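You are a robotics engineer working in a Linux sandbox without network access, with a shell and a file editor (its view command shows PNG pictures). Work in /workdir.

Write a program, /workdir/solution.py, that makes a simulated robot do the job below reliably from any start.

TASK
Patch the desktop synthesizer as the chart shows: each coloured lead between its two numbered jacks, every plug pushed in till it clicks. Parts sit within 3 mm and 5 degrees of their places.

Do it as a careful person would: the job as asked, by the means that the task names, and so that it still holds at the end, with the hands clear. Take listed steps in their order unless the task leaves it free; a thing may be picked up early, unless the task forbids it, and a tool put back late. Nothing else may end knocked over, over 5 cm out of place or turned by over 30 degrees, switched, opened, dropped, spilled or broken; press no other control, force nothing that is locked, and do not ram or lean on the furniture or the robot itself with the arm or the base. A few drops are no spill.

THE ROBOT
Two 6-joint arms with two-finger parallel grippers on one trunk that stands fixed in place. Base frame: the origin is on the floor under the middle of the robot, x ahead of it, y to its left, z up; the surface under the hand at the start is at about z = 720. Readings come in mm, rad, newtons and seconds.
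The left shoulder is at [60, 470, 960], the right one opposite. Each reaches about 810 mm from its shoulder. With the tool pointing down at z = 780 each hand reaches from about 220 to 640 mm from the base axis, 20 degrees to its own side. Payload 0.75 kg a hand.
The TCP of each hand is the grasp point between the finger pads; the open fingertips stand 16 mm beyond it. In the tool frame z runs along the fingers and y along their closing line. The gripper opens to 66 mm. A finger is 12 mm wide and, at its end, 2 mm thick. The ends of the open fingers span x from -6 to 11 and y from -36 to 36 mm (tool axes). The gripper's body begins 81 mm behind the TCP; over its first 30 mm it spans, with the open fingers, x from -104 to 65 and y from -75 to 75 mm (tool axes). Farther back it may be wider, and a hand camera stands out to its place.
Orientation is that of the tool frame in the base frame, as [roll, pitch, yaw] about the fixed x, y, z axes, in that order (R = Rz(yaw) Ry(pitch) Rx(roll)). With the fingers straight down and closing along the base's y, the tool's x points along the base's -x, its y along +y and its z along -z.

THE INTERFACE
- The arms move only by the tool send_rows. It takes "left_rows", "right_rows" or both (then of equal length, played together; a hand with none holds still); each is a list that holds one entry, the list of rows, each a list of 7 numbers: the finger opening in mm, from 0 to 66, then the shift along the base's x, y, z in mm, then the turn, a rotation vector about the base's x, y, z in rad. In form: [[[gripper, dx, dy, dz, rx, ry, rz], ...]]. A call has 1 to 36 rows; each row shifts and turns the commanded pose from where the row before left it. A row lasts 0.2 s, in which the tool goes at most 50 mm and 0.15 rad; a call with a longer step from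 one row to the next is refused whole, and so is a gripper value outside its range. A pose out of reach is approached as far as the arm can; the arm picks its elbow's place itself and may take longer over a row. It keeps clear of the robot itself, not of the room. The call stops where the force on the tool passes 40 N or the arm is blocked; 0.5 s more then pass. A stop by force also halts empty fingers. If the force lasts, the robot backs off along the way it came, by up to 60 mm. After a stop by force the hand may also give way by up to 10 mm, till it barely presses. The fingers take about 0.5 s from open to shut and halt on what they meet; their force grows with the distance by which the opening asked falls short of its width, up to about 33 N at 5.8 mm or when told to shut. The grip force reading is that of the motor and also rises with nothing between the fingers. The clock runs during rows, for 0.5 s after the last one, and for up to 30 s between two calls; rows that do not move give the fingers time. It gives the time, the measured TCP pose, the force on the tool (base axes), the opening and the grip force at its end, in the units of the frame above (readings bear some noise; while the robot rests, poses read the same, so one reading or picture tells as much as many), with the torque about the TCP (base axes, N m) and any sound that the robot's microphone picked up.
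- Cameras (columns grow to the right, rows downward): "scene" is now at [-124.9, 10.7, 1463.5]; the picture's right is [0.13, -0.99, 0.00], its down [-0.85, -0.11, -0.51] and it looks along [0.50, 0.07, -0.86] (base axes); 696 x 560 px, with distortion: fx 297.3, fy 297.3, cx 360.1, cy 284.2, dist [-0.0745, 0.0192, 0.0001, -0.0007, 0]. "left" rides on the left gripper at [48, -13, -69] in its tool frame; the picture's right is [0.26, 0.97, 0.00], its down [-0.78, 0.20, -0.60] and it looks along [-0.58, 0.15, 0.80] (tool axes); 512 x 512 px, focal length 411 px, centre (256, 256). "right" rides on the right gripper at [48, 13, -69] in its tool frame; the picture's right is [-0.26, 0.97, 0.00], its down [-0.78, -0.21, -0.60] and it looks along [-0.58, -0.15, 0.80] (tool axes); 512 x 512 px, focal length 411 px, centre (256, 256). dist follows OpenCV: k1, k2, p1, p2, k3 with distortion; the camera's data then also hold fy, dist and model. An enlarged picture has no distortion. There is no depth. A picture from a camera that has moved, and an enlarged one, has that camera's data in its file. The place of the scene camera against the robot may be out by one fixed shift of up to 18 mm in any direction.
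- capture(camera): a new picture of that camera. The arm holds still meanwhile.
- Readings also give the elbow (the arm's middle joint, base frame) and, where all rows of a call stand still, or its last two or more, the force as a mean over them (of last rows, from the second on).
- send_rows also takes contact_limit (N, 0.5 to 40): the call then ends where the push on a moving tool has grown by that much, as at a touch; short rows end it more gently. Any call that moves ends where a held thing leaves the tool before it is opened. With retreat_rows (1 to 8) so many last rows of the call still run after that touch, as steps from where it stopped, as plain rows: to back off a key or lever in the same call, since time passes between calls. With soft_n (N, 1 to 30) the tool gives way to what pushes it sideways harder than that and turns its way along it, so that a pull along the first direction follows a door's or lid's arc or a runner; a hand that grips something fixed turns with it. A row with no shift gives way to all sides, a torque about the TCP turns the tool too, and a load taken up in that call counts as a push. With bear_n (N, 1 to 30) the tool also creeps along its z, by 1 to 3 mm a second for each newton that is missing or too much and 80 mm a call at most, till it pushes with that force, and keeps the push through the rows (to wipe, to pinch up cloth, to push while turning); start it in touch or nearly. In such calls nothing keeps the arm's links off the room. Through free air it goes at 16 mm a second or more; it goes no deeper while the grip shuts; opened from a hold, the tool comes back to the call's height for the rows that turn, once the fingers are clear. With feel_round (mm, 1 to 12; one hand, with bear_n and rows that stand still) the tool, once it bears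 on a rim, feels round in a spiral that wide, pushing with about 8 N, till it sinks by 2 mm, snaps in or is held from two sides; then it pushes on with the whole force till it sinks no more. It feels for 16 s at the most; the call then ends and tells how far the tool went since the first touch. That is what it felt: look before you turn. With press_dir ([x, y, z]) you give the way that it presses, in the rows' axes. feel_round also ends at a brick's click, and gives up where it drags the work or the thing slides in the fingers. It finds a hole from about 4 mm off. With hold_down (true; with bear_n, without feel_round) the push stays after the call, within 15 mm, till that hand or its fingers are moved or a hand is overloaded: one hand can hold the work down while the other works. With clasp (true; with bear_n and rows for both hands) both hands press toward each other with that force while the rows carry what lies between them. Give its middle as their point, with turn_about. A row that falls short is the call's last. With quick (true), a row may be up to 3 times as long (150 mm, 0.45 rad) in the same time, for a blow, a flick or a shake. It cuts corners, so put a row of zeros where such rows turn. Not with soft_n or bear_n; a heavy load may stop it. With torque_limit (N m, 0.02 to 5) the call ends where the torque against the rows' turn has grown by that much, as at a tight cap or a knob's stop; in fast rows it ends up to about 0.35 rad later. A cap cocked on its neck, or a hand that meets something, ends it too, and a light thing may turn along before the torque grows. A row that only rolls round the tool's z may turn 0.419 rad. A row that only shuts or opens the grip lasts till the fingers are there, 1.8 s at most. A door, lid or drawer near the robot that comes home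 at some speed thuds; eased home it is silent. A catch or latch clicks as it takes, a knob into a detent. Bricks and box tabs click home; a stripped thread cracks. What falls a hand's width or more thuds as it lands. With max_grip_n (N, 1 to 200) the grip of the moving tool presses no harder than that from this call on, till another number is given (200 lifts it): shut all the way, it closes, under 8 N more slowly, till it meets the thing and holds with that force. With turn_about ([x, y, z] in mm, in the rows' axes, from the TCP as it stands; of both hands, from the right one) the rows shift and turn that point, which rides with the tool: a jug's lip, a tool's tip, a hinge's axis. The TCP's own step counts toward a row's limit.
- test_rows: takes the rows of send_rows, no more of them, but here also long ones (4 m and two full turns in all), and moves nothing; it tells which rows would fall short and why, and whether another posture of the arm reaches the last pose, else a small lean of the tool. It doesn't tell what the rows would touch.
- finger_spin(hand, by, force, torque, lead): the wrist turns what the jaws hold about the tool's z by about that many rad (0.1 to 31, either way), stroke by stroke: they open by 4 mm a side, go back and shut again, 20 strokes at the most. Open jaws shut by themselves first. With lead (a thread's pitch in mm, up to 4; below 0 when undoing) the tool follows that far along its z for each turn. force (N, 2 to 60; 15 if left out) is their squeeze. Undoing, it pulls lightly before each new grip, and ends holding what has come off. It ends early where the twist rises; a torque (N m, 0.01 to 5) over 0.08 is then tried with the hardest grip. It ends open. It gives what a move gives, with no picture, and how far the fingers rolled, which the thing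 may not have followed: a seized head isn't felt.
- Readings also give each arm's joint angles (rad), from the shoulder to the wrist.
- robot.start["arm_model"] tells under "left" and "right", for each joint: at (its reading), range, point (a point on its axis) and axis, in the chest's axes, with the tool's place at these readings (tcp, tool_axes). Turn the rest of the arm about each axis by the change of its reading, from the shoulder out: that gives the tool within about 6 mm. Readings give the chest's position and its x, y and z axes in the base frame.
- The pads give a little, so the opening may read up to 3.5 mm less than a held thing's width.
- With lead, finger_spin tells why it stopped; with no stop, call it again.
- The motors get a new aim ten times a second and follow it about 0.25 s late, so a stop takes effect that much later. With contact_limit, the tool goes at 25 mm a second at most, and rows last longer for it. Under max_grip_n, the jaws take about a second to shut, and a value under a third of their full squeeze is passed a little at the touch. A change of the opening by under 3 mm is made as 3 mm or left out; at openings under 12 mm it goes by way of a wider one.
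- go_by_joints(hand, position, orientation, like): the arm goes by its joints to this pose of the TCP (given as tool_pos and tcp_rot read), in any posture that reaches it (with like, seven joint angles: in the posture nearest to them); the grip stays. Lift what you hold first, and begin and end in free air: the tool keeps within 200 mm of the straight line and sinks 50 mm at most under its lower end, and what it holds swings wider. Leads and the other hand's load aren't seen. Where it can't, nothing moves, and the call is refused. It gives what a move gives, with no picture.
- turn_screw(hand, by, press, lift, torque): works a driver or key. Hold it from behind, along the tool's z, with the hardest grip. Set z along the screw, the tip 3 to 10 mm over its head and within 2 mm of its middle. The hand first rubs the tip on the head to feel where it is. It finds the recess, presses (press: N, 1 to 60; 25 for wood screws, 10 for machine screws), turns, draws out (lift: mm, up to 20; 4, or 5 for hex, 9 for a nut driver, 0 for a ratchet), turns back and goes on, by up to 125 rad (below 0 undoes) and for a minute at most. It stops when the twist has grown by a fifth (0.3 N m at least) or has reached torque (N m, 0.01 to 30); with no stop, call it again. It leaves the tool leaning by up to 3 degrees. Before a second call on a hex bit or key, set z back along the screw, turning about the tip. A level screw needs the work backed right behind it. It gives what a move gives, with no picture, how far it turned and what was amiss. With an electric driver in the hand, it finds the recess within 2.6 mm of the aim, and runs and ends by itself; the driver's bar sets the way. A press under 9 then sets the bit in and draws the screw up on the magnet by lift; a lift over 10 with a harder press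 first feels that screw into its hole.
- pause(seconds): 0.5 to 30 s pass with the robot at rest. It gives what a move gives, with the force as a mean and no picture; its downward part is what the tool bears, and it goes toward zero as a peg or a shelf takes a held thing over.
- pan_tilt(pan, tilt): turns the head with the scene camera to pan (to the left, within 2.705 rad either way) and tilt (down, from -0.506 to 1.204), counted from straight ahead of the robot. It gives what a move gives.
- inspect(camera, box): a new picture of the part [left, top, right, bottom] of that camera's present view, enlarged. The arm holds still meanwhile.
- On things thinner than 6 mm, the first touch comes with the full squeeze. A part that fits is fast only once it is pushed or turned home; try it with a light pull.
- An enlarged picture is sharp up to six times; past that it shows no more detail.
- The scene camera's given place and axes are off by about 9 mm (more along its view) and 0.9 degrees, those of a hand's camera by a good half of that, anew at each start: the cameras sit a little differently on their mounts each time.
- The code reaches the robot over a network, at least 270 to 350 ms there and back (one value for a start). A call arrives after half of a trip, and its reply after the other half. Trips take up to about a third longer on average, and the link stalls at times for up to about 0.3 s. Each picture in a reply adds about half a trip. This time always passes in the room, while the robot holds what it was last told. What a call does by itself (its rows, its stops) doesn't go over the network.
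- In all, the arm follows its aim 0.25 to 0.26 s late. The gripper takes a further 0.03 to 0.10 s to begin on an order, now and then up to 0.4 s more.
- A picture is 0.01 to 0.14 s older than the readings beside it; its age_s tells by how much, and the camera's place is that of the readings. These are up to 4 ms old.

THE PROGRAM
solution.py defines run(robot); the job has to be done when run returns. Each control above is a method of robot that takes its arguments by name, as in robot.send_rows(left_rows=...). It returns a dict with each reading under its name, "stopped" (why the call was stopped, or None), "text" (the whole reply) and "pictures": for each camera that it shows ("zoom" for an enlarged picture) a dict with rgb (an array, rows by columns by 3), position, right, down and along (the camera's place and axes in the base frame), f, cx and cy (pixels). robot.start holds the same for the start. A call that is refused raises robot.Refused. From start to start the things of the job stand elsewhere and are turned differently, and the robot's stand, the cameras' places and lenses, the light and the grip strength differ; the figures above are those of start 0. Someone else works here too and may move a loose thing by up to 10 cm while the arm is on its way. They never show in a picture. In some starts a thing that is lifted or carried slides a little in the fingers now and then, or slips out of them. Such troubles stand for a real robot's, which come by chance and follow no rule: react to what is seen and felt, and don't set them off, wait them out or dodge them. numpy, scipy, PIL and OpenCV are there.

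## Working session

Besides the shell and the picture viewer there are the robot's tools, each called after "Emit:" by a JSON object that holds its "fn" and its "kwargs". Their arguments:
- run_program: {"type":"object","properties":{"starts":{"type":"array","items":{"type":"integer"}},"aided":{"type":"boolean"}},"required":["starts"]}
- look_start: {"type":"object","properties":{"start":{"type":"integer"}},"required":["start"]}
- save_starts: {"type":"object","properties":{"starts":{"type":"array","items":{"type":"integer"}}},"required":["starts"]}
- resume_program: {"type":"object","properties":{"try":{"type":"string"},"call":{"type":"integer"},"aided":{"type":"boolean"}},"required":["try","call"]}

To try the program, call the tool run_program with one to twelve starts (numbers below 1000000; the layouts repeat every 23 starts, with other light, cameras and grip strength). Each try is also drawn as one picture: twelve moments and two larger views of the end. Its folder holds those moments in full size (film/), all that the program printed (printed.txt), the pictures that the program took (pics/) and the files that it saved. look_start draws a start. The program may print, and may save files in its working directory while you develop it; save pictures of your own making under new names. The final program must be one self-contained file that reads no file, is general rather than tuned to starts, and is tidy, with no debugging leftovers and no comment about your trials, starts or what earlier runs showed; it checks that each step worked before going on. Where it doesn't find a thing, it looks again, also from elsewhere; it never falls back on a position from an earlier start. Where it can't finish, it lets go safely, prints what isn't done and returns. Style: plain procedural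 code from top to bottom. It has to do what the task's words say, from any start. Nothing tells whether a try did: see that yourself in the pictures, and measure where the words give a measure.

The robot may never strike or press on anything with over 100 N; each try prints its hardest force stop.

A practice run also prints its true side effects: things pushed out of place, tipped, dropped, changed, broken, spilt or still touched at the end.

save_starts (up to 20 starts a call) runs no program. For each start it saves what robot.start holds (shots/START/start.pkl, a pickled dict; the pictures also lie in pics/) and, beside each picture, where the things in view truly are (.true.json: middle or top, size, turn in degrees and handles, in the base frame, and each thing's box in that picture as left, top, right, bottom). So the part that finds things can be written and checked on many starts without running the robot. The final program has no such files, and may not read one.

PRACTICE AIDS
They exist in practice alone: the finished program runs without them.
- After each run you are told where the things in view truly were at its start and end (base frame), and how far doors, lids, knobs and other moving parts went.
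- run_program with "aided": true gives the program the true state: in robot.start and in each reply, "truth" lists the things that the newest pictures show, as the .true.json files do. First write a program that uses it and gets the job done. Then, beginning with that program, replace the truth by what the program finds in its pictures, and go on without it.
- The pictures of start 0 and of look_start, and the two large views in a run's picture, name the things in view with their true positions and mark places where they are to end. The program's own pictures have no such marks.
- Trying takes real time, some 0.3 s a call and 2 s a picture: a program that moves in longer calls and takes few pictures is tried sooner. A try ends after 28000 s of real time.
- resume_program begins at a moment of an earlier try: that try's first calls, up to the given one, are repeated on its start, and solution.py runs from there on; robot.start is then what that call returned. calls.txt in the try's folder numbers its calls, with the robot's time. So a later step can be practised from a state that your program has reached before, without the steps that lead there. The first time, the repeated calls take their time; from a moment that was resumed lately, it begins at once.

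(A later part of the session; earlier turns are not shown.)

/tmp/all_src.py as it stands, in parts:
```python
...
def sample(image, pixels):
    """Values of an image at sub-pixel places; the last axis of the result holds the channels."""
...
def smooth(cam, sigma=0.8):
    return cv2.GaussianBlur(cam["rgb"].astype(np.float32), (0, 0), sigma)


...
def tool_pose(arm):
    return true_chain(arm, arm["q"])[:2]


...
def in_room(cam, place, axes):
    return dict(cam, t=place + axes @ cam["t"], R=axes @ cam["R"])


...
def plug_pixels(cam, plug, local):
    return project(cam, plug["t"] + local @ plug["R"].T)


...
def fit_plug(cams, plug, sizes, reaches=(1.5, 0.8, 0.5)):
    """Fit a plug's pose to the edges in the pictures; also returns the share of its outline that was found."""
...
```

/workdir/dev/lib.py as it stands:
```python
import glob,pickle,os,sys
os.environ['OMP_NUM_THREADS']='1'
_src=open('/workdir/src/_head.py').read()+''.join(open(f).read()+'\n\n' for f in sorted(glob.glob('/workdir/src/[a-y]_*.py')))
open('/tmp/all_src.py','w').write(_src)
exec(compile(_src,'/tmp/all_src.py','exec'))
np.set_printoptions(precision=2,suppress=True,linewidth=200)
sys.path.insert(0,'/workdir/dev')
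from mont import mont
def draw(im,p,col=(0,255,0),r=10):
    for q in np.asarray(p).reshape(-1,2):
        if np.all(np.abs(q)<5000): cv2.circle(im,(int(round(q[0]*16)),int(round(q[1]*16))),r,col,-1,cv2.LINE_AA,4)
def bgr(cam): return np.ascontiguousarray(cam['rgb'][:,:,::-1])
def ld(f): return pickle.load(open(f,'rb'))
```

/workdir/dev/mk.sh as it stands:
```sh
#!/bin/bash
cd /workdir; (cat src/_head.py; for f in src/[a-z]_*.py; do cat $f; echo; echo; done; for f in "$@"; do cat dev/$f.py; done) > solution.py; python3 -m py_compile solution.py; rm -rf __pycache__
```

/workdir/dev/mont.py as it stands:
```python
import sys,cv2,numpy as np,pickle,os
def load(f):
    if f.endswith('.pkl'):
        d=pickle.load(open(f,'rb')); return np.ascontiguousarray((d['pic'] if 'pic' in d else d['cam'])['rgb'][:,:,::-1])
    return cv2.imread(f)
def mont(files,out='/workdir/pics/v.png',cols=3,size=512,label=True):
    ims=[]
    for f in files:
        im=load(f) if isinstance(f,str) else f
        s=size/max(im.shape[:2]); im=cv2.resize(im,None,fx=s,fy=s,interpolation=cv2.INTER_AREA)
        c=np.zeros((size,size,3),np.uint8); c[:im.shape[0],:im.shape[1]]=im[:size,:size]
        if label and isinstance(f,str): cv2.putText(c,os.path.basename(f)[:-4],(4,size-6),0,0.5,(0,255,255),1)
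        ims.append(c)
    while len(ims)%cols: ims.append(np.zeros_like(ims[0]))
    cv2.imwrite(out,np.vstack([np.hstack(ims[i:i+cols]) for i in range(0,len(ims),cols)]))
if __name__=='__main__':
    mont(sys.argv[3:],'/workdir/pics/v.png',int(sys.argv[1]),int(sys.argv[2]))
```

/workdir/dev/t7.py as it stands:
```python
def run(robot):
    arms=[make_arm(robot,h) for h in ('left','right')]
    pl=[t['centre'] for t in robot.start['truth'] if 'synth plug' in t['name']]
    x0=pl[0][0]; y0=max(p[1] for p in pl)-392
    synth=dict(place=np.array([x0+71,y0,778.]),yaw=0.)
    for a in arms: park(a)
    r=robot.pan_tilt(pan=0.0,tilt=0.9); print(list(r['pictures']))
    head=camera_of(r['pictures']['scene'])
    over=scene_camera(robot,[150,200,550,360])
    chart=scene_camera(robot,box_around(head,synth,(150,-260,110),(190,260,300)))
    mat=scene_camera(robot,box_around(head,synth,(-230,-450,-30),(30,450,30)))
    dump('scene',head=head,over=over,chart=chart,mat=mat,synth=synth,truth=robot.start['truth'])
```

Emit:
{"fn": "run_program", "kwargs": {"starts": [101,102,103,104,105,106,107,108,109,110,111,112], "aided": true}}

```text
start 101: the program crashed; ended at 7 s after 3 calls; force stops 0; side effects: none; picture: runs/023_start101/film.png
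truly, at the start (base frame, mm): yellow synth plug middle [454.0, 322.0, 754.0], turned -90.0 degrees; yellow synth plug middle [454.0, 258.0, 754.0], turned -90.0 degrees; red synth plug middle [454.0, 82.0, 754.0], turned -90.0 degrees; red synth plug middle [454.0, 18.0, 754.0], turned -90.0 degrees; blue synth plug middle [454.0, 202.0, 754.0], turned -90.0 degrees; blue synth plug middle [454.0, 138.0, 754.0], turned -90.0 degrees; green synth plug middle [454.0, -158.0, 754.0], turned -90.0 degrees; green synth plug middle [454.0, -222.0, 754.0], turned -90.0 degrees; orange synth plug middle [454.0, -38.0, 754.0], turned -90.0 degrees; orange synth plug middle [454.0, -102.0, 754.0], turned -90.0 degrees; purple synth plug middle [454.0, -398.0, 754.0], turned -90.0 degrees; purple synth plug middle [454.0, -462.0, 754.0], turned -90.0 degrees; white synth plug middle [454.0, -278.0, 754.0], turned -90.0 degrees; white synth plug middle [454.0, -342.0, 754.0], turned -90.0 degrees; red synth lead middle [369.0, 50.0, 751.0]; blue synth lead middle [369.0, 170.0, 751.0]
truly, at the end (base frame, mm): yellow synth plug middle [454.0, 322.0, 754.0], turned -90.0 degrees; yellow synth plug middle [454.0, 258.0, 754.0], turned -90.0 degrees; red synth plug middle [454.0, 82.0, 754.0], turned -90.0 degrees; red synth plug middle [454.0, 18.0, 754.0], turned -90.0 degrees; blue synth plug middle [454.0, 202.0, 754.0], turned -90.0 degrees; blue synth plug middle [454.0, 138.0, 754.0], turned -90.0 degrees; green synth plug middle [454.0, -158.0, 754.0], turned -90.0 degrees; green synth plug middle [454.0, -222.0, 754.0], turned -90.0 degrees; orange synth plug middle [454.0, -38.0, 754.0], turned -90.0 degrees; orange synth plug middle [454.0, -102.0, 754.0],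 turned -90.0 degrees; purple synth plug middle [454.0, -398.0, 754.0], turned -90.0 degrees; purple synth plug middle [454.0, -462.0, 754.0], turned -90.0 degrees; white synth plug middle [454.0, -278.0, 754.0], turned -90.0 degrees; white synth plug middle [454.0, -342.0, 754.0], turned -90.0 degrees; purple synth lead middle [369.0, -430.0, 751.0]; white synth lead middle [370.0, -310.0, 751.0]
[]
Traceback (most recent call last):
  File "solution.py", line 565, in run
    head=camera_of(r['pictures']['scene'])
                   ~~~~~~~~~~~~~^^^^^^^^^
KeyError: 'scene'

start 102: the program crashed; ended at 7 s after 3 calls; force stops 0; side effects: none; picture: runs/023_start102/film.png
truly, at the start (base frame, mm): yellow synth plug middle [354.0, 272.0, 754.0], turned -90.0 degrees; yellow synth plug middle [354.0, 208.0, 754.0], turned -90.0 degrees; red synth plug middle [354.0, 32.0, 754.0], turned -90.0 degrees; red synth plug middle [354.0, -32.0, 754.0], turned -90.0 degrees; blue synth plug middle [354.0, 152.0, 754.0], turned -90.0 degrees; blue synth plug middle [354.0, 88.0, 754.0], turned -90.0 degrees; green synth plug middle [354.0, -208.0, 754.0], turned -90.0 degrees; green synth plug middle [354.0, -272.0, 754.0], turned -90.0 degrees; orange synth plug middle [354.0, -88.0, 754.0], turned -90.0 degrees; orange synth plug middle [354.0, -152.0, 754.0], turned -90.0 degrees; purple synth plug middle [354.0, -448.0, 754.0], turned -90.0 degrees; purple synth plug middle [354.0, -512.0, 754.0], turned -90.0 degrees; white synth plug middle [354.0, -328.0, 754.0], turned -90.0 degrees; white synth plug middle [354.0, -392.0, 754.0], turned -90.0 degrees; blue synth lead middle [269.0, 120.0, 751.0]; red synth lead middle [269.0, 0.0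, 751.0]
truly, at the end (base frame, mm): yellow synth plug middle [354.0, 272.0, 754.0], turned -90.0 degrees; yellow synth plug middle [354.0, 208.0, 754.0], turned -90.0 degrees; red synth plug middle [354.0, 32.0, 754.0], turned -90.0 degrees; red synth plug middle [354.0, -32.0, 754.0], turned -90.0 degrees; blue synth plug middle [354.0, 152.0, 754.0], turned -90.0 degrees; blue synth plug middle [354.0, 88.0, 754.0], turned -90.0 degrees; green synth plug middle [354.0, -208.0, 754.0], turned -90.0 degrees; green synth plug middle [354.0, -272.0, 754.0], turned -90.0 degrees; orange synth plug middle [354.0, -88.0, 754.0], turned -90.0 degrees; orange synth plug middle [354.0, -152.0, 754.0], turned -90.0 degrees; purple synth plug middle [354.0, -448.0, 754.0], turned -90.0 degrees; purple synth plug middle [354.0, -512.0, 754.0], turned -90.0 degrees; white synth plug middle [354.0, -328.0, 754.0], turned -90.0 degrees; white synth plug middle [354.0, -392.0, 754.0], turned -90.0 degrees; purple synth lead middle [269.0, -480.0, 751.0]; white synth lead middle [270.0, -360.0, 751.0]
[]
Traceback (most recent call last):
  File "solution.py", line 565, in run
    head=camera_of(r['pictures']['scene'])
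                   ~~~~~~~~~~~~~^^^^^^^^^
KeyError: 'scene'

start 103: the program crashed; ended at 7 s after 3 calls; force stops 0; side effects: none; picture: runs/023_start103/film.png
truly, at the start (base frame, mm): yellow synth plug middle [454.0, 322.0, 754.0], turned -90.0 degrees; yellow synth plug middle [454.0, 258.0, 754.0], turned -90.0 degrees; red synth plug middle [454.0, 82.0, 754.0], turned -90.0 degrees; red synth plug middle [454.0, 18.0, 754.0], turned -90.0 degrees; blue synth plug middle [454.0, 202.0, 754.0], turned -90.0 degrees; blue synth plug middle [454.0, 138.0, 754.0], turned -90.0 degrees; green synth plug middle [454.0, -158.0, 754.0], turned -90.0 degrees; green synth plug middle [454.0, -222.0, 754.0], turned -90.0 degrees; orange synth plug middle [454.0, -38.0, 754.0], turned -90.0 degrees; orange synth plug middle [454.0, -102.0, 754.0], turned -90.0 degrees; purple synth plug middle [454.0, -398.0, 754.0], turned -90.0 degrees; purple synth plug middle [454.0, -462.0, 754.0], turned -90.0 degrees; white synth plug middle [454.0, -278.0, 754.0], turned -90.0 degrees; white synth plug middle [454.0, -342.0, 754.0], turned -90.0 degrees; green synth lead middle [370.0, -190.0, 751.0]; red synth lead middle [369.0, 50.0, 751.0]
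truly, at the end (base frame, mm): yellow synth plug middle [454.0, 322.0, 754.0], turned -90.0 degrees; yellow synth plug middle [454.0, 258.0, 754.0], turned -90.0 degrees; red synth plug middle [454.0, 82.0, 754.0], turned -90.0 degrees; red synth plug middle [454.0, 18.0, 754.0], turned -90.0 degrees; blue synth plug middle [454.0, 202.0, 754.0], turned -90.0 degrees; blue synth plug middle [454.0, 138.0, 754.0], turned -90.0 degrees; green synth plug middle [454.0, -158.0, 754.0], turned -90.0 degrees; green synth plug middle [454.0, -222.0, 754.0], turned -90.0 degrees; orange synth plug middle [454.0, -38.0, 754.0], turned -90.0 degrees; orange synth plug middle [454.0, -102.0, 754.0], turned -90.0 degrees; purple synth plug middle [454.0, -398.0, 754.0], turned -90.0 degrees; purple synth plug middle [454.0, -462.0, 754.0], turned -90.0 degrees; white synth plug middle [454.0, -278.0, 754.0], turned -90.0 degrees; white synth plug middle [454.0, -342.0, 754.0], turned -90.0 degrees; purple synth lead middle [369.0, -430.0, 751.0]; white synth lead middle [370.0, -310.0, 751.0]
[]
Traceback (most recent call last):
  File "solution.py", line 565, in run
    head=camera_of(r['pictures']['scene'])
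                   ~~~~~~~~~~~~~^^^^^^^^^
KeyError: 'scene'

start 104: the program crashed; ended at 7 s after 3 calls; force stops 0; side effects: none; picture: runs/023_start104/film.png
truly, at the start (base frame, mm): yellow synth plug middle [354.0, 422.0, 754.0], turned -90.0 degrees; yellow synth plug middle [354.0, 358.0, 754.0], turned -90.0 degrees; red synth plug middle [354.0, 182.0, 754.0], turned -90.0 degrees; red synth plug middle [354.0, 118.0, 754.0], turned -90.0 degrees; blue synth plug middle [354.0, 302.0, 754.0], turned -90.0 degrees; blue synth plug middle [354.0, 238.0, 754.0], turned -90.0 degrees; green synth plug middle [354.0, -58.0, 754.0], turned -90.0 degrees; green synth plug middle [354.0, -122.0, 754.0], turned -90.0 degrees; orange synth plug middle [354.0, 62.0, 754.0], turned -90.0 degrees; orange synth plug middle [354.0, -2.0, 754.0], turned -90.0 degrees; purple synth plug middle [354.0, -298.0, 754.0], turned -90.0 degrees; purple synth plug middle [354.0, -362.0, 754.0], turned -90.0 degrees; white synth plug middle [354.0, -178.0, 754.0], turned -90.0 degrees; white synth plug middle [354.0, -242.0, 754.0], turned -90.0 degrees; green synth lead middle [270.0, -90.0, 751.0]; white synth lead middle [270.0, -210.0, 751.0]
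truly, at the end (base frame, mm): yellow synth plug middle [354.0, 422.0, 754.0], turned -90.0 degrees; yellow synth plug middle [354.0, 358.0, 754.0], turned -90.0 degrees; red synth plug middle [354.0, 182.0, 754.0], turned -90.0 degrees; red synth plug middle [354.0, 118.0, 754.0], turned -90.0 degrees; blue synth plug middle [354.0, 302.0, 754.0], turned -90.0 degrees; blue synth plug middle [354.0, 238.0, 754.0], turned -90.0 degrees; green synth plug middle [354.0, -58.0, 754.0], turned -90.0 degrees; green synth plug middle [354.0, -122.0, 754.0], turned -90.0 degrees; orange synth plug middle [354.0, 62.0, 754.0], turned -90.0 degrees; orange synth plug middle [354.0, -2.0, 754.0], turned -90.0 degrees; purple synth plug middle [354.0, -298.0, 754.0], turned -90.0 degrees; purple synth plug middle [354.0, -362.0, 754.0], turned -90.0 degrees; white synth plug middle [354.0, -178.0, 754.0], turned -90.0 degrees; white synth plug middle [354.0, -242.0, 754.0], turned -90.0 degrees; yellow synth lead middle [269.0, 390.0, 751.0]; purple synth lead middle [269.0, -330.0, 751.0]
[]
Traceback (most recent call last):
  File "solution.py", line 565, in run
    head=camera_of(r['pictures']['scene'])
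                   ~~~~~~~~~~~~~^^^^^^^^^
KeyError: 'scene'

start 105: the program crashed; ended at 6 s after 3 calls; force stops 0; side effects: none; picture: runs/023_start105/film.png
truly, at the start (base frame, mm): yellow synth plug middle [454.0, 222.0, 754.0], turned -90.0 degrees; yellow synth plug middle [454.0, 158.0, 754.0], turned -90.0 degrees; red synth plug middle [454.0, -18.0, 754.0], turned -90.0 degrees; red synth plug middle [454.0, -82.0, 754.0], turned -90.0 degrees; blue synth plug middle [454.0, 102.0, 754.0], turned -90.0 degrees; blue synth plug middle [454.0, 38.0, 754.0], turned -90.0 degrees; green synth plug middle [454.0, -258.0, 754.0], turned -90.0 degrees; green synth plug middle [454.0, -322.0, 754.0], turned -90.0 degrees; orange synth plug middle [454.0, -138.0, 754.0], turned -90.0 degrees; orange synth plug middle [454.0, -202.0, 754.0], turned -90.0 degrees; purple synth plug middle [454.0, -498.0, 754.0], turned -90.0 degrees; purple synth plug middle [454.0, -562.0, 754.0], turned -90.0 degrees; white synth plug middle [454.0, -378.0, 754.0], turned -90.0 degrees; white synth plug middle [454.0, -442.0, 754.0], turned -90.0 degrees; blue synth lead middle [369.0, 70.0, 751.0]; red synth lead middle [369.0, -50.0, 751.0]
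truly, at the end (base frame, mm): yellow synth plug middle [454.0, 222.0, 754.0], turned -90.0 degrees; yellow synth plug middle [454.0, 158.0, 754.0], turned -90.0 degrees; red synth plug middle [454.0, -18.0, 754.0], turned -90.0 degrees; red synth plug middle [454.0, -82.0, 754.0], turned -90.0 degrees; blue synth plug middle [454.0, 102.0, 754.0], turned -90.0 degrees; blue synth plug middle [454.0, 38.0, 754.0], turned -90.0 degrees; green synth plug middle [454.0, -258.0, 754.0], turned -90.0 degrees; green synth plug middle [454.0, -322.0, 754.0], turned -90.0 degrees; orange synth plug middle [454.0, -138.0, 754.0], turned -90.0 degrees; orange synth plug middle [454.0, -202.0, 754.0], turned -90.0 degrees; purple synth plug middle [454.0, -498.0, 754.0], turned -90.0 degrees; purple synth plug middle [454.0, -562.0, 754.0], turned -90.0 degrees; white synth plug middle [454.0, -378.0, 754.0], turned -90.0 degrees; white synth plug middle [454.0, -442.0, 754.0], turned -90.0 degrees; white synth lead middle [370.0, -410.0, 751.0]; purple synth lead middle [369.0, -530.0, 751.0]
[]
Traceback (most recent call last):
  File "solution.py", line 565, in run
    head=camera_of(r['pictures']['scene'])
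                   ~~~~~~~~~~~~~^^^^^^^^^
KeyError: 'scene'

start 106: the program crashed; ended at 6 s after 3 calls; force stops 0; side effects: none; picture: runs/023_start106/film.png
truly, at the start (base frame, mm): yellow synth plug middle [404.0, 422.0, 754.0], turned -90.0 degrees; yellow synth plug middle [404.0, 358.0, 754.0], turned -90.0 degrees; red synth plug middle [404.0, 182.0, 754.0], turned -90.0 degrees; red synth plug middle [404.0, 118.0, 754.0], turned -90.0 degrees; blue synth plug middle [404.0, 302.0, 754.0], turned -90.0 degrees; blue synth plug middle [404.0, 238.0, 754.0], turned -90.0 degrees; green synth plug middle [404.0, -58.0, 754.0], turned -90.0 degrees; green synth plug middle [404.0, -122.0, 754.0], turned -90.0 degrees; orange synth plug middle [404.0, 62.0, 754.0], turned -90.0 degrees; orange synth plug middle [404.0, -2.0, 754.0], turned -90.0 degrees; purple synth plug middle [404.0, -298.0, 754.0], turned -90.0 degrees; purple synth plug middle [404.0, -362.0, 754.0], turned -90.0 degrees; white synth plug middle [404.0, -178.0, 754.0], turned -90.0 degrees; white synth plug middle [404.0, -242.0, 754.0], turned -90.0 degrees; green synth lead middle [320.0, -90.0, 751.0]; white synth lead middle [320.0, -210.0, 751.0]
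truly, at the end (base frame, mm): yellow synth plug middle [404.0, 422.0, 754.0], turned -90.0 degrees; yellow synth plug middle [404.0, 358.0, 754.0], turned -90.0 degrees; red synth plug middle [404.0, 182.0, 754.0], turned -90.0 degrees; red synth plug middle [404.0, 118.0, 754.0], turned -90.0 degrees; blue synth plug middle [404.0, 302.0, 754.0], turned -90.0 degrees; blue synth plug middle [404.0, 238.0, 754.0], turned -90.0 degrees; green synth plug middle [404.0, -58.0, 754.0], turned -90.0 degrees; green synth plug middle [404.0, -122.0, 754.0], turned -90.0 degrees; orange synth plug middle [404.0, 62.0, 754.0], turned -90.0 degrees; orange synth plug middle [404.0, -2.0, 754.0], turned -90.0 degrees; purple synth plug middle [404.0, -298.0, 754.0], turned -90.0 degrees; purple synth plug middle [404.0, -362.0, 754.0], turned -90.0 degrees; white synth plug middle [404.0, -178.0, 754.0], turned -90.0 degrees; white synth plug middle [404.0, -242.0, 754.0], turned -90.0 degrees; yellow synth lead middle [319.0, 390.0, 751.0]; purple synth lead middle [319.0, -330.0, 751.0]
[]
Traceback (most recent call last):
  File "solution.py", line 565, in run
    head=camera_of(r['pictures']['scene'])
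                   ~~~~~~~~~~~~~^^^^^^^^^
KeyError: 'scene'

start 107: the program crashed; ended at 7 s after 3 calls; force stops 0; side effects: none; picture: runs/023_start107/film.png
truly, at the start (base frame, mm): yellow synth plug middle [404.0, 372.0, 754.0], turned -90.0 degrees; yellow synth plug middle [404.0, 308.0, 754.0], turned -90.0 degrees; red synth plug middle [404.0, 132.0, 754.0], turned -90.0 degrees; red synth plug middle [404.0, 68.0, 754.0], turned -90.0 degrees; blue synth plug middle [404.0, 252.0, 754.0], turned -90.0 degrees; blue synth plug middle [404.0, 188.0, 754.0], turned -90.0 degrees; green synth plug middle [404.0, -108.0, 754.0], turned -90.0 degrees; green synth plug middle [404.0, -172.0, 754.0], turned -90.0 degrees; orange synth plug middle [404.0, 12.0, 754.0], turned -90.0 degrees; orange synth plug middle [404.0, -52.0, 754.0], turned -90.0 degrees; purple synth plug middle [404.0, -348.0, 754.0], turned -90.0 degrees; purple synth plug middle [404.0, -412.0, 754.0], turned -90.0 degrees; white synth plug middle [404.0, -228.0, 754.0], turned -90.0 degrees; white synth plug middle [404.0, -292.0, 754.0], turned -90.0 degrees; green synth lead middle [320.0, -140.0, 751.0]; orange synth lead middle [319.0, -20.0, 751.0]
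truly, at the end (base frame, mm): yellow synth plug middle [404.0, 372.0, 754.0], turned -90.0 degrees; yellow synth plug middle [404.0, 308.0, 754.0], turned -90.0 degrees; red synth plug middle [404.0, 132.0, 754.0], turned -90.0 degrees; red synth plug middle [404.0, 68.0, 754.0], turned -90.0 degrees; blue synth plug middle [404.0, 252.0, 754.0], turned -90.0 degrees; blue synth plug middle [404.0, 188.0, 754.0], turned -90.0 degrees; green synth plug middle [404.0, -108.0, 754.0], turned -90.0 degrees; green synth plug middle [404.0, -172.0, 754.0], turned -90.0 degrees; orange synth plug middle [404.0, 12.0, 754.0], turned -90.0 degrees; orange synth plug middle [404.0, -52.0, 754.0], turned -90.0 degrees; purple synth plug middle [404.0, -348.0, 754.0], turned -90.0 degrees; purple synth plug middle [404.0, -412.0, 754.0], turned -90.0 degrees; white synth plug middle [404.0, -228.0, 754.0], turned -90.0 degrees; white synth plug middle [404.0, -292.0, 754.0], turned -90.0 degrees; purple synth lead middle [319.0, -380.0, 751.0]; yellow synth lead middle [319.0, 340.0, 751.0]
[]
Traceback (most recent call last):
  File "solution.py", line 565, in run
    head=camera_of(r['pictures']['scene'])
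                   ~~~~~~~~~~~~~^^^^^^^^^
KeyError: 'scene'

start 108: the program crashed; ended at 7 s after 3 calls; force stops 0; side effects: none; picture: runs/023_start108/film.png
truly, at the start (base frame, mm): yellow synth plug middle [404.0, 322.0, 754.0], turned -90.0 degrees; yellow synth plug middle [404.0, 258.0, 754.0], turned -90.0 degrees; red synth plug middle [404.0, 82.0, 754.0], turned -90.0 degrees; red synth plug middle [404.0, 18.0, 754.0], turned -90.0 degrees; blue synth plug middle [404.0, 202.0, 754.0], turned -90.0 degrees; blue synth plug middle [404.0, 138.0, 754.0], turned -90.0 degrees; green synth plug middle [404.0, -158.0, 754.0], turned -90.0 degrees; green synth plug middle [404.0, -222.0, 754.0], turned -90.0 degrees; orange synth plug middle [404.0, -38.0, 754.0], turned -90.0 degrees; orange synth plug middle [404.0, -102.0, 754.0], turned -90.0 degrees; purple synth plug middle [404.0, -398.0, 754.0], turned -90.0 degrees; purple synth plug middle [404.0, -462.0, 754.0], turned -90.0 degrees; white synth plug middle [404.0, -278.0, 754.0], turned -90.0 degrees; white synth plug middle [404.0, -342.0, 754.0], turned -90.0 degrees; red synth lead middle [319.0, 50.0, 751.0]; blue synth lead middle [319.0, 170.0, 751.0]
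truly, at the end (base frame, mm): yellow synth plug middle [404.0, 322.0, 754.0], turned -90.0 degrees; yellow synth plug middle [404.0, 258.0, 754.0], turned -90.0 degrees; red synth plug middle [404.0, 82.0, 754.0], turned -90.0 degrees; red synth plug middle [404.0, 18.0, 754.0], turned -90.0 degrees; blue synth plug middle [404.0, 202.0, 754.0], turned -90.0 degrees; blue synth plug middle [404.0, 138.0, 754.0], turned -90.0 degrees; green synth plug middle [404.0, -158.0, 754.0], turned -90.0 degrees; green synth plug middle [404.0, -222.0, 754.0], turned -90.0 degrees; orange synth plug middle [404.0, -38.0, 754.0], turned -90.0 degrees; orange synth plug middle [404.0, -102.0, 754.0], turned -90.0 degrees; purple synth plug middle [404.0, -398.0, 754.0], turned -90.0 degrees; purple synth plug middle [404.0, -462.0, 754.0], turned -90.0 degrees; white synth plug middle [404.0, -278.0, 754.0], turned -90.0 degrees; white synth plug middle [404.0, -342.0, 754.0], turned -90.0 degrees; purple synth lead middle [319.0, -430.0, 751.0]; white synth lead middle [320.0, -310.0, 751.0]
[]
Traceback (most recent call last):
  File "solution.py", line 565, in run
    head=camera_of(r['pictures']['scene'])
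                   ~~~~~~~~~~~~~^^^^^^^^^
KeyError: 'scene'

start 109: the program crashed; ended at 7 s after 3 calls; force stops 0; side effects: none; picture: runs/023_start109/film.png
truly, at the start (base frame, mm): yellow synth plug middle [404.0, 322.0, 754.0], turned -90.0 degrees; yellow synth plug middle [404.0, 258.0, 754.0], turned -90.0 degrees; red synth plug middle [404.0, 82.0, 754.0], turned -90.0 degrees; red synth plug middle [404.0, 18.0, 754.0], turned -90.0 degrees; blue synth plug middle [404.0, 202.0, 754.0], turned -90.0 degrees; blue synth plug middle [404.0, 138.0, 754.0], turned -90.0 degrees; green synth plug middle [404.0, -158.0, 754.0], turned -90.0 degrees; green synth plug middle [404.0, -222.0, 754.0], turned -90.0 degrees; orange synth plug middle [404.0, -38.0, 754.0], turned -90.0 degrees; orange synth plug middle [404.0, -102.0, 754.0], turned -90.0 degrees; purple synth plug middle [404.0, -398.0, 754.0], turned -90.0 degrees; purple synth plug middle [404.0, -462.0, 754.0], turned -90.0 degrees; white synth plug middle [404.0, -278.0, 754.0], turned -90.0 degrees; white synth plug middle [404.0, -342.0, 754.0], turned -90.0 degrees; red synth lead middle [319.0, 50.0, 751.0]; blue synth lead middle [319.0, 170.0, 751.0]
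truly, at the end (base frame, mm): yellow synth plug middle [404.0, 322.0, 754.0], turned -90.0 degrees; yellow synth plug middle [404.0, 258.0, 754.0], turned -90.0 degrees; red synth plug middle [404.0, 82.0, 754.0], turned -90.0 degrees; red synth plug middle [404.0, 18.0, 754.0], turned -90.0 degrees; blue synth plug middle [404.0, 202.0, 754.0], turned -90.0 degrees; blue synth plug middle [404.0, 138.0, 754.0], turned -90.0 degrees; green synth plug middle [404.0, -158.0, 754.0], turned -90.0 degrees; green synth plug middle [404.0, -222.0, 754.0], turned -90.0 degrees; orange synth plug middle [404.0, -38.0, 754.0], turned -90.0 degrees; orange synth plug middle [404.0, -102.0, 754.0], turned -90.0 degrees; purple synth plug middle [404.0, -398.0, 754.0], turned -90.0 degrees; purple synth plug middle [404.0, -462.0, 754.0], turned -90.0 degrees; white synth plug middle [404.0, -278.0, 754.0], turned -90.0 degrees; white synth plug middle [404.0, -342.0, 754.0], turned -90.0 degrees; purple synth lead middle [319.0, -430.0, 751.0]; white synth lead middle [320.0, -310.0, 751.0]
[]
Traceback (most recent call last):
  File "solution.py", line 565, in run
    head=camera_of(r['pictures']['scene'])
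                   ~~~~~~~~~~~~~^^^^^^^^^
KeyError: 'scene'

start 110: the program crashed; ended at 7 s after 3 calls; force stops 0; side effects: none; picture: runs/023_start110/film.png
truly, at the start (base frame, mm): yellow synth plug middle [354.0, 222.0, 754.0], turned -90.0 degrees; yellow synth plug middle [354.0, 158.0, 754.0], turned -90.0 degrees; red synth plug middle [354.0, -18.0, 754.0], turned -90.0 degrees; red synth plug middle [354.0, -82.0, 754.0], turned -90.0 degrees; blue synth plug middle [354.0, 102.0, 754.0], turned -90.0 degrees; blue synth plug middle [354.0, 38.0, 754.0], turned -90.0 degrees; green synth plug middle [354.0, -258.0, 754.0], turned -90.0 degrees; green synth plug middle [354.0, -322.0, 754.0], turned -90.0 degrees; orange synth plug middle [354.0, -138.0, 754.0], turned -90.0 degrees; orange synth plug middle [354.0, -202.0, 754.0], turned -90.0 degrees; purple synth plug middle [354.0, -498.0, 754.0], turned -90.0 degrees; purple synth plug middle [354.0, -562.0, 754.0], turned -90.0 degrees; white synth plug middle [354.0, -378.0, 754.0], turned -90.0 degrees; white synth plug middle [354.0, -442.0, 754.0], turned -90.0 degrees; red synth lead middle [269.0, -50.0, 751.0]; blue synth lead middle [269.0, 70.0, 751.0]
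truly, at the end (base frame, mm): yellow synth plug middle [354.0, 222.0, 754.0], turned -90.0 degrees; yellow synth plug middle [354.0, 158.0, 754.0], turned -90.0 degrees; red synth plug middle [354.0, -18.0, 754.0], turned -90.0 degrees; red synth plug middle [354.0, -82.0, 754.0], turned -90.0 degrees; blue synth plug middle [354.0, 102.0, 754.0], turned -90.0 degrees; blue synth plug middle [354.0, 38.0, 754.0], turned -90.0 degrees; green synth plug middle [354.0, -258.0, 754.0], turned -90.0 degrees; green synth plug middle [354.0, -322.0, 754.0], turned -90.0 degrees; orange synth plug middle [354.0, -138.0, 754.0], turned -90.0 degrees; orange synth plug middle [354.0, -202.0, 754.0], turned -90.0 degrees; purple synth plug middle [354.0, -498.0, 754.0], turned -90.0 degrees; purple synth plug middle [354.0, -562.0, 754.0], turned -90.0 degrees; white synth plug middle [354.0, -378.0, 754.0], turned -90.0 degrees; white synth plug middle [354.0, -442.0, 754.0], turned -90.0 degrees; white synth lead middle [270.0, -410.0, 751.0]; purple synth lead middle [269.0, -530.0, 751.0]
[]
Traceback (most recent call last):
  File "solution.py", line 565, in run
    head=camera_of(r['pictures']['scene'])
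                   ~~~~~~~~~~~~~^^^^^^^^^
KeyError: 'scene'

start 111: the program crashed; ended at 7 s after 3 calls; force stops 0; side effects: none; picture: runs/023_start111/film.png
truly, at the start (base frame, mm): yellow synth plug middle [454.0, 222.0, 754.0], turned -90.0 degrees; yellow synth plug middle [454.0, 158.0, 754.0], turned -90.0 degrees; red synth plug middle [454.0, -18.0, 754.0], turned -90.0 degrees; red synth plug middle [454.0, -82.0, 754.0], turned -90.0 degrees; blue synth plug middle [454.0, 102.0, 754.0], turned -90.0 degrees; blue synth plug middle [454.0, 38.0, 754.0], turned -90.0 degrees; green synth plug middle [454.0, -258.0, 754.0], turned -90.0 degrees; green synth plug middle [454.0, -322.0, 754.0], turned -90.0 degrees; orange synth plug middle [454.0, -138.0, 754.0], turned -90.0 degrees; orange synth plug middle [454.0, -202.0, 754.0], turned -90.0 degrees; purple synth plug middle [454.0, -498.0, 754.0], turned -90.0 degrees; purple synth plug middle [454.0, -562.0, 754.0], turned -90.0 degrees; white synth plug middle [454.0, -378.0, 754.0], turned -90.0 degrees; white synth plug middle [454.0, -442.0, 754.0], turned -90.0 degrees; green synth lead middle [370.0, -290.0, 751.0]; white synth lead middle [370.0, -410.0, 751.0]
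truly, at the end (base frame, mm): yellow synth plug middle [454.0, 222.0, 754.0], turned -90.0 degrees; yellow synth plug middle [454.0, 158.0, 754.0], turned -90.0 degrees; red synth plug middle [454.0, -18.0, 754.0], turned -90.0 degrees; red synth plug middle [454.0, -82.0, 754.0], turned -90.0 degrees; blue synth plug middle [454.0, 102.0, 754.0], turned -90.0 degrees; blue synth plug middle [454.0, 38.0, 754.0], turned -90.0 degrees; green synth plug middle [454.0, -258.0, 754.0], turned -90.0 degrees; green synth plug middle [454.0, -322.0, 754.0], turned -90.0 degrees; orange synth plug middle [454.0, -138.0, 754.0], turned -90.0 degrees; orange synth plug middle [454.0, -202.0, 754.0], turned -90.0 degrees; purple synth plug middle [454.0, -498.0, 754.0], turned -90.0 degrees; purple synth plug middle [454.0, -562.0, 754.0], turned -90.0 degrees; white synth plug middle [454.0, -378.0, 754.0], turned -90.0 degrees; white synth plug middle [454.0, -442.0, 754.0], turned -90.0 degrees; white synth lead middle [370.0, -410.0, 751.0]; purple synth lead middle [369.0, -530.0, 751.0]
[]
Traceback (most recent call last):
  File "solution.py", line 565, in run
    head=camera_of(r['pictures']['scene'])
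                   ~~~~~~~~~~~~~^^^^^^^^^
KeyError: 'scene'

start 112: the program crashed; ended at 7 s after 3 calls; force stops 0; side effects: none; picture: runs/023_start112/film.png
truly, at the start (base frame, mm): yellow synth plug middle [454.0, 372.0, 754.0], turned -90.0 degrees; yellow synth plug middle [454.0, 308.0, 754.0], turned -90.0 degrees; red synth plug middle [454.0, 132.0, 754.0], turned -90.0 degrees; red synth plug middle [454.0, 68.0, 754.0], turned -90.0 degrees; blue synth plug middle [454.0, 252.0, 754.0], turned -90.0 degrees; blue synth plug middle [454.0, 188.0, 754.0], turned -90.0 degrees; green synth plug middle [454.0, -108.0, 754.0], turned -90.0 degrees; green synth plug middle [454.0, -172.0, 754.0], turned -90.0 degrees; orange synth plug middle [454.0, 12.0, 754.0], turned -90.0 degrees; orange synth plug middle [454.0, -52.0, 754.0], turned -90.0 degrees; purple synth plug middle [454.0, -348.0, 754.0], turned -90.0 degrees; purple synth plug middle [454.0, -412.0, 754.0], turned -90.0 degrees; white synth plug middle [454.0, -228.0, 754.0], turned -90.0 degrees; white synth plug middle [454.0, -292.0, 754.0], turned -90.0 degrees; blue synth lead middle [369.0, 220.0, 751.0]; yellow synth lead middle [369.0, 340.0, 751.0]
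truly, at the end (base frame, mm): yellow synth plug middle [454.0, 372.0, 754.0], turned -90.0 degrees; yellow synth plug middle [454.0, 308.0, 754.0], turned -90.0 degrees; red synth plug middle [454.0, 132.0, 754.0], turned -90.0 degrees; red synth plug middle [454.0, 68.0, 754.0], turned -90.0 degrees; blue synth plug middle [454.0, 252.0, 754.0], turned -90.0 degrees; blue synth plug middle [454.0, 188.0, 754.0], turned -90.0 degrees; green synth plug middle [454.0, -108.0, 754.0], turned -90.0 degrees; green synth plug middle [454.0, -172.0, 754.0], turned -90.0 degrees; orange synth plug middle [454.0, 12.0, 754.0], turned -90.0 degrees; orange synth plug middle [454.0, -52.0, 754.0], turned -90.0 degrees; purple synth plug middle [454.0, -348.0, 754.0], turned -90.0 degrees; purple synth plug middle [454.0, -412.0, 754.0], turned -90.0 degrees; white synth plug middle [454.0, -228.0, 754.0], turned -90.0 degrees; white synth plug middle [454.0, -292.0, 754.0], turned -90.0 degrees; purple synth lead middle [369.0, -380.0, 751.0]; yellow synth lead middle [369.0, 340.0, 751.0]
[]
Traceback (most recent call last):
  File "solution.py", line 565, in run
    head=camera_of(r['pictures']['scene'])
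                   ~~~~~~~~~~~~~^^^^^^^^^
KeyError: 'scene'
```

```bash
cd /workdir; python3 - <<'E'
exec(open('/workdir/dev/lib.py').read())
ims=[]
for f in sorted(glob.glob('runs/023_*/001_scene.pkl')):
    d=ld(f); print(f,d['synth']['place'],[(d[k]['rgb'].shape,round(d[k]['f'])) for k in ('over','chart','mat')])
    ims.append(np.vstack([cv2.resize(bgr(d[k]),(480,h),interpolation=cv2.INTER_AREA) for k,h in (('chart',170),('over',190))]))
cv2.imwrite('pics/v.png',np.vstack([np.hstack(ims[i:i+3]) for i in range(0,12,3)]))
E
```

```text
Traceback (most recent call last):
  File "<stdin>", line 6, in <module>
    return _nx.concatenate(arrs, 1, dtype=dtype, casting=casting)
           ~~~~~~~~~~~~~~~^^^^^^^^^^^^^^^^^^^^^^^^^^^^^^^^^^^^^^^
ValueError: need at least one array to concatenate
```

View /workdir/pics/v.png

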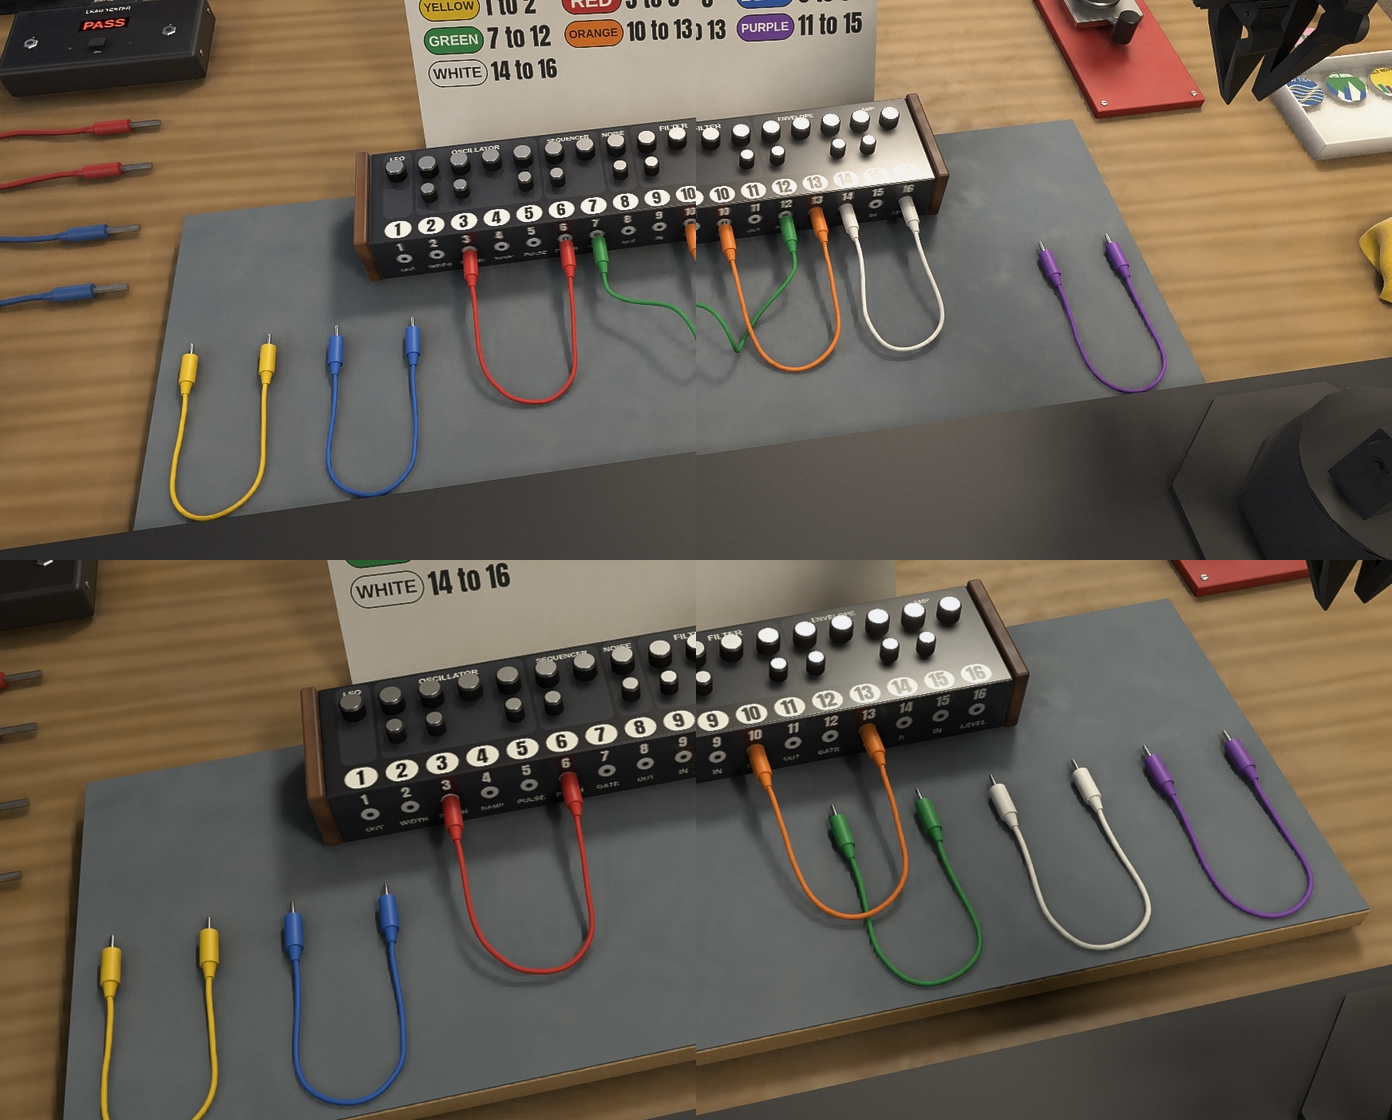

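```bash
cd /workdir; sed -i "s/r=robot.pan_tilt(pan=0.0,tilt=0.9); print(list(r\['pictures'\]))/robot.pan_tilt(pan=0.0,tilt=0.9); r=robot.capture(camera='scene')/" dev/t7.py; dev/mk.sh dbg t7
```

```text
(no output)
```

Emit:
{"fn": "run_program", "kwargs": {"starts": [101], "aided": true}}

```text
start 101: the program ran to its end; ended at 10 s after 9 calls; force stops 0; side effects: none; picture: runs/024_start101/film.png
truly, at the start (base frame, mm): yellow synth plug middle [454.0, 322.0, 754.0], turned -90.0 degrees; yellow synth plug middle [454.0, 258.0, 754.0], turned -90.0 degrees; red synth plug middle [454.0, 82.0, 754.0], turned -90.0 degrees; red synth plug middle [454.0, 18.0, 754.0], turned -90.0 degrees; blue synth plug middle [454.0, 202.0, 754.0], turned -90.0 degrees; blue synth plug middle [454.0, 138.0, 754.0], turned -90.0 degrees; green synth plug middle [454.0, -158.0, 754.0], turned -90.0 degrees; green synth plug middle [454.0, -222.0, 754.0], turned -90.0 degrees; orange synth plug middle [454.0, -38.0, 754.0], turned -90.0 degrees; orange synth plug middle [454.0, -102.0, 754.0], turned -90.0 degrees; purple synth plug middle [454.0, -398.0, 754.0], turned -90.0 degrees; purple synth plug middle [454.0, -462.0, 754.0], turned -90.0 degrees; white synth plug middle [454.0, -278.0, 754.0], turned -90.0 degrees; white synth plug middle [454.0, -342.0, 754.0], turned -90.0 degrees; red synth lead middle [369.0, 50.0, 751.0]; blue synth lead middle [369.0, 170.0, 751.0]
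truly, at the end (base frame, mm): yellow synth plug middle [454.0, 322.0, 754.0], turned -90.0 degrees; yellow synth plug middle [454.0, 258.0, 754.0], turned -90.0 degrees; red synth plug middle [454.0, 82.0, 754.0], turned -90.0 degrees; red synth plug middle [454.0, 18.0, 754.0], turned -90.0 degrees; blue synth plug middle [454.0, 202.0, 754.0], turned -90.0 degrees; blue synth plug middle [454.0, 138.0, 754.0], turned -90.0 degrees; green synth plug middle [454.0, -158.0, 754.0], turned -90.0 degrees; green synth plug middle [454.0, -222.0, 754.0], turned -90.0 degrees; orange synth plug middle [454.0, -38.0, 754.0], turned -90.0 degrees; orange synth plug middle [454.0, -102.0, 754.0], turned -90.0 degrees; purple synth plug middle [454.0, -398.0, 754.0], turned -90.0 degrees; purple synth plug middle [454.0, -462.0, 754.0], turned -90.0 degrees; white synth plug middle [454.0, -278.0, 754.0], turned -90.0 degrees; white synth plug middle [454.0, -342.0, 754.0], turned -90.0 degrees; purple synth lead middle [369.0, -430.0, 751.0]; white synth lead middle [370.0, -310.0, 751.0]
```

```bash
cd /workdir; python3 - <<'E'
exec(open('/workdir/dev/lib.py').read())
d=ld('runs/024_start101/001_scene.pkl'); print([(d[k]['rgb'].shape,round(d[k]['f'])) for k in ('over','chart','mat')])
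ims=[cv2.resize(bgr(d[k]),None,fx=900/d[k]['rgb'].shape[1],fy=900/d[k]['rgb'].shape[1],interpolation=cv2.INTER_AREA) for k in ('over','chart','mat')]
cv2.imwrite('pics/v.png',np.vstack(ims))
E
```

```text
[((562, 1363, 3), 988), ((562, 696, 3), 998), ((575, 1378, 3), 1129)]
```

View /workdir/pics/v.png

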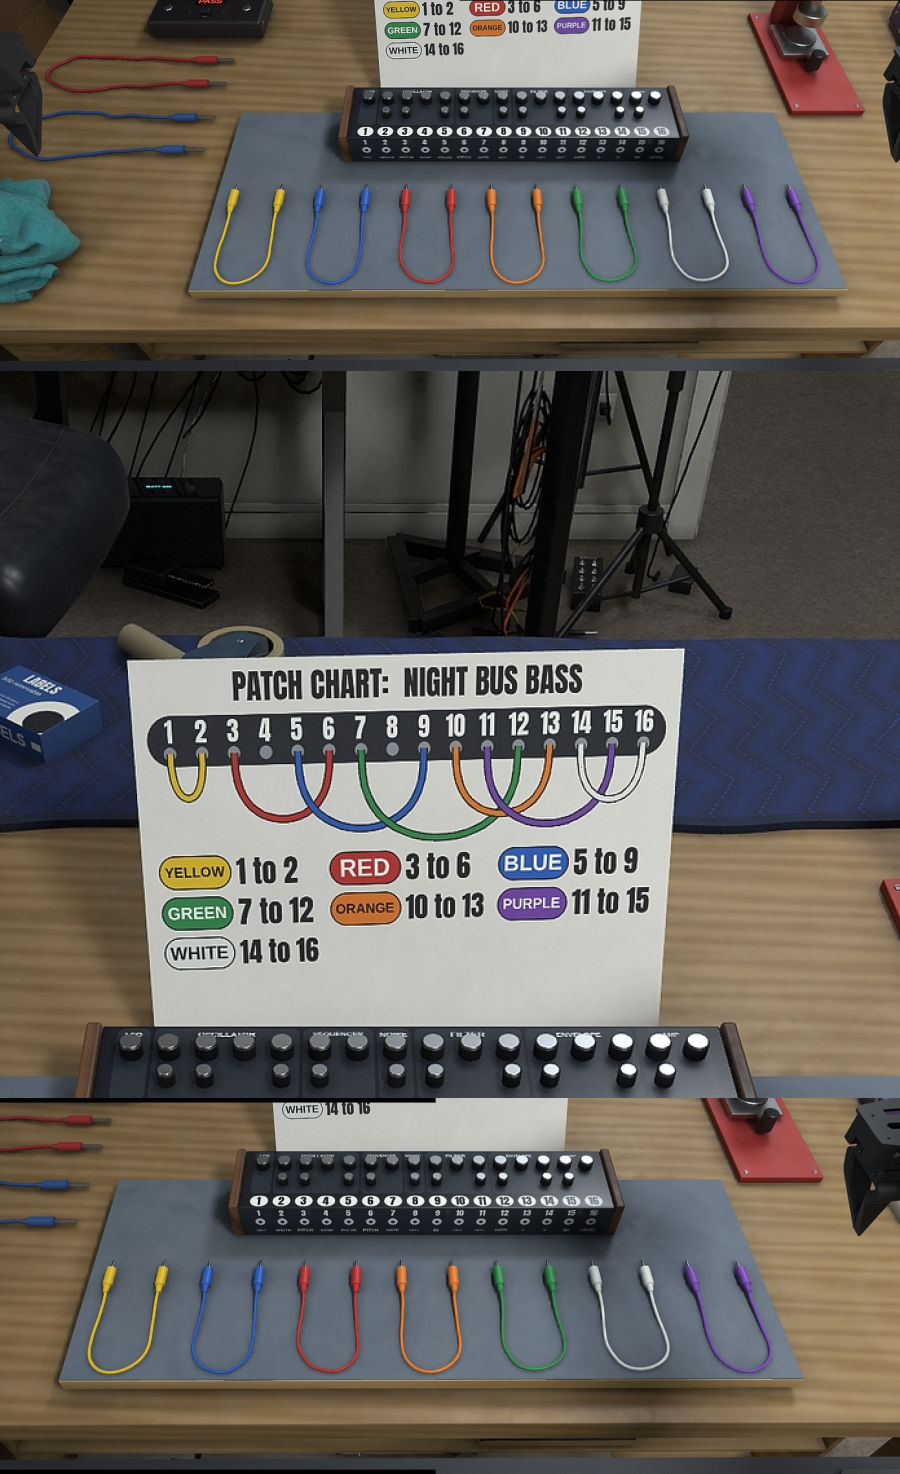

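```bash
cd /workdir; cat > dev/c1.py <<'E'
exec(open('/workdir/dev/lib.py').read())
import collections
S=collections.defaultdict(list)
def hsv(cam): return cv2.cvtColor(smooth(cam,0.6)/255,cv2.COLOR_RGB2HSV)
for f in glob.glob('runs/02[12]*/*_low.pkl')+glob.glob('runs/02[12]*/*_hover.pkl')+glob.glob('runs/01[789]*/*_low.pkl'):
    d=ld(f)
    if 'plug' not in d: continue
    cam=in_room(d['cam'],*tool_pose(d['arm'])); p,ok=fit_plug([cam],d['plug'],np.array([3,3,0.1,0.02,0.02,0.1]))
    if ok<0.6: continue
    v=sample(hsv(cam),plug_pixels(cam,p,np.array([[s,l,0] for s in (-10,-5,0,5) for l in (-4,0,4)]))); m=sample(hsv(cam),plug_pixels(cam,p,np.array([[s,l,0] for s in (-20,-10) for l in (-12,12)])))
    S['hand '+d['colour']].append(np.r_[np.median((v[:,0]+60)%360-60),np.median(v[:,1:],0),np.median(m,0)])
import json
for s in range(26):
    st=ld('shots/%d/start.pkl'%s); im=cv2.cvtColor(st['pictures']['scene']['rgb'].astype(np.float32)/255,cv2.COLOR_RGB2HSV)
    T=json.load(open(glob.glob('shots/%d/**/*scene*.true.json'%s,recursive=True)[0])); T=T if isinstance(T,list) else T.get('things',T)
    for t in T:
        if 'synth plug' in t['name']:
            l,tp,r,b=[int(round(x)) for x in t['box']]; P=im[tp:b+1,l:r+1].reshape(-1,3); c=t['name'].split()[0]
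            k=np.argsort(-(P[:,2] if c=='white' else P[:,1]*P[:,2]))[:8]; v=P[k]
            S['scene '+c].append(np.r_[np.median((v[:,0]+60)%360-60),np.median(v[:,1:],0),np.median(im[tp:b+1,r+4:r+6].reshape(-1,3),0)])
for k in sorted(S): print(k.ljust(14),len(S[k]),*np.percentile(S[k],[3,50,97],axis=0).T)
E
python3 dev/c1.py
```

```text
hand blue      2 [219.97 219.97 219.97] [0.63 0.64 0.65] [0.63 0.64 0.66] [128.18 158.39 188.61] [0.02 0.03 0.05] [0.44 0.45 0.46]
hand green     6 [122.6  126.15 126.98] [0.47 0.51 0.52] [0.42 0.49 0.51] [141.25 156.31 166.46] [0.02 0.03 0.04] [0.42 0.43 0.45]
hand orange    18 [22.29 23.69 24.38] [0.75 0.77 0.82] [0.53 0.74 0.8 ] [ 56.2  172.86 214.95] [0.01 0.03 0.07] [0.27 0.38 0.48]
hand red       13 [3.91 4.59 5.01] [0.69 0.72 0.75] [0.49 0.8  0.89] [ 40.69  49.64 162.81] [0.02 0.03 0.06] [0.29 0.48 0.56]
hand white     4 [44.08 44.48 60.27] [0.06 0.08 0.09] [0.85 0.89 0.95] [149.73 171.69 181.32] [0.02 0.03 0.04] [0.44 0.45 0.48]
scene blue     52 [217.71 219.25 221.26] [0.49 0.55 0.61] [0.68 0.81 0.93] [ 27.65 204.14 258.42] [0.01 0.07 0.21] [0.41 0.48 0.6 ]
scene green    52 [120.82 128.23 140.39] [0.35 0.41 0.47] [0.5  0.64 0.79] [ 30.6  201.08 243.5 ] [0.01 0.07 0.2 ] [0.39 0.48 0.61]
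scene orange   52 [23.5  25.86 29.05] [0.55 0.63 0.7 ] [0.76 0.94 1.  ] [ 25.3  205.11 260.25] [0.02 0.06 0.2 ] [0.39 0.5  0.63]
scene purple   52 [261.81 273.84 283.77] [0.35 0.4  0.46] [0.64 0.76 0.9 ] [ 29.46  42.58 219.52] [0.02 0.13 0.37] [0.48 0.62 0.81]
scene red      52 [-0.44  3.45  5.17] [0.55 0.61 0.67] [0.7  0.87 0.97] [ 24.12 203.25 252.57] [0.01 0.07 0.2 ] [0.41 0.49 0.63]
scene white    52 [ -9.4   44.02 195.9 ] [0.   0.04 0.12] [0.87 1.   1.  ] [ 28.77 204.4  258.42] [0.01 0.06 0.2 ] [0.43 0.53 0.69]
scene yellow   52 [44.93 47.81 53.88] [0.54 0.64 0.7 ] [0.82 0.98 1.  ] [ 35.3  197.5  273.63] [0.02 0.06 0.19] [0.38 0.47 0.57]
```

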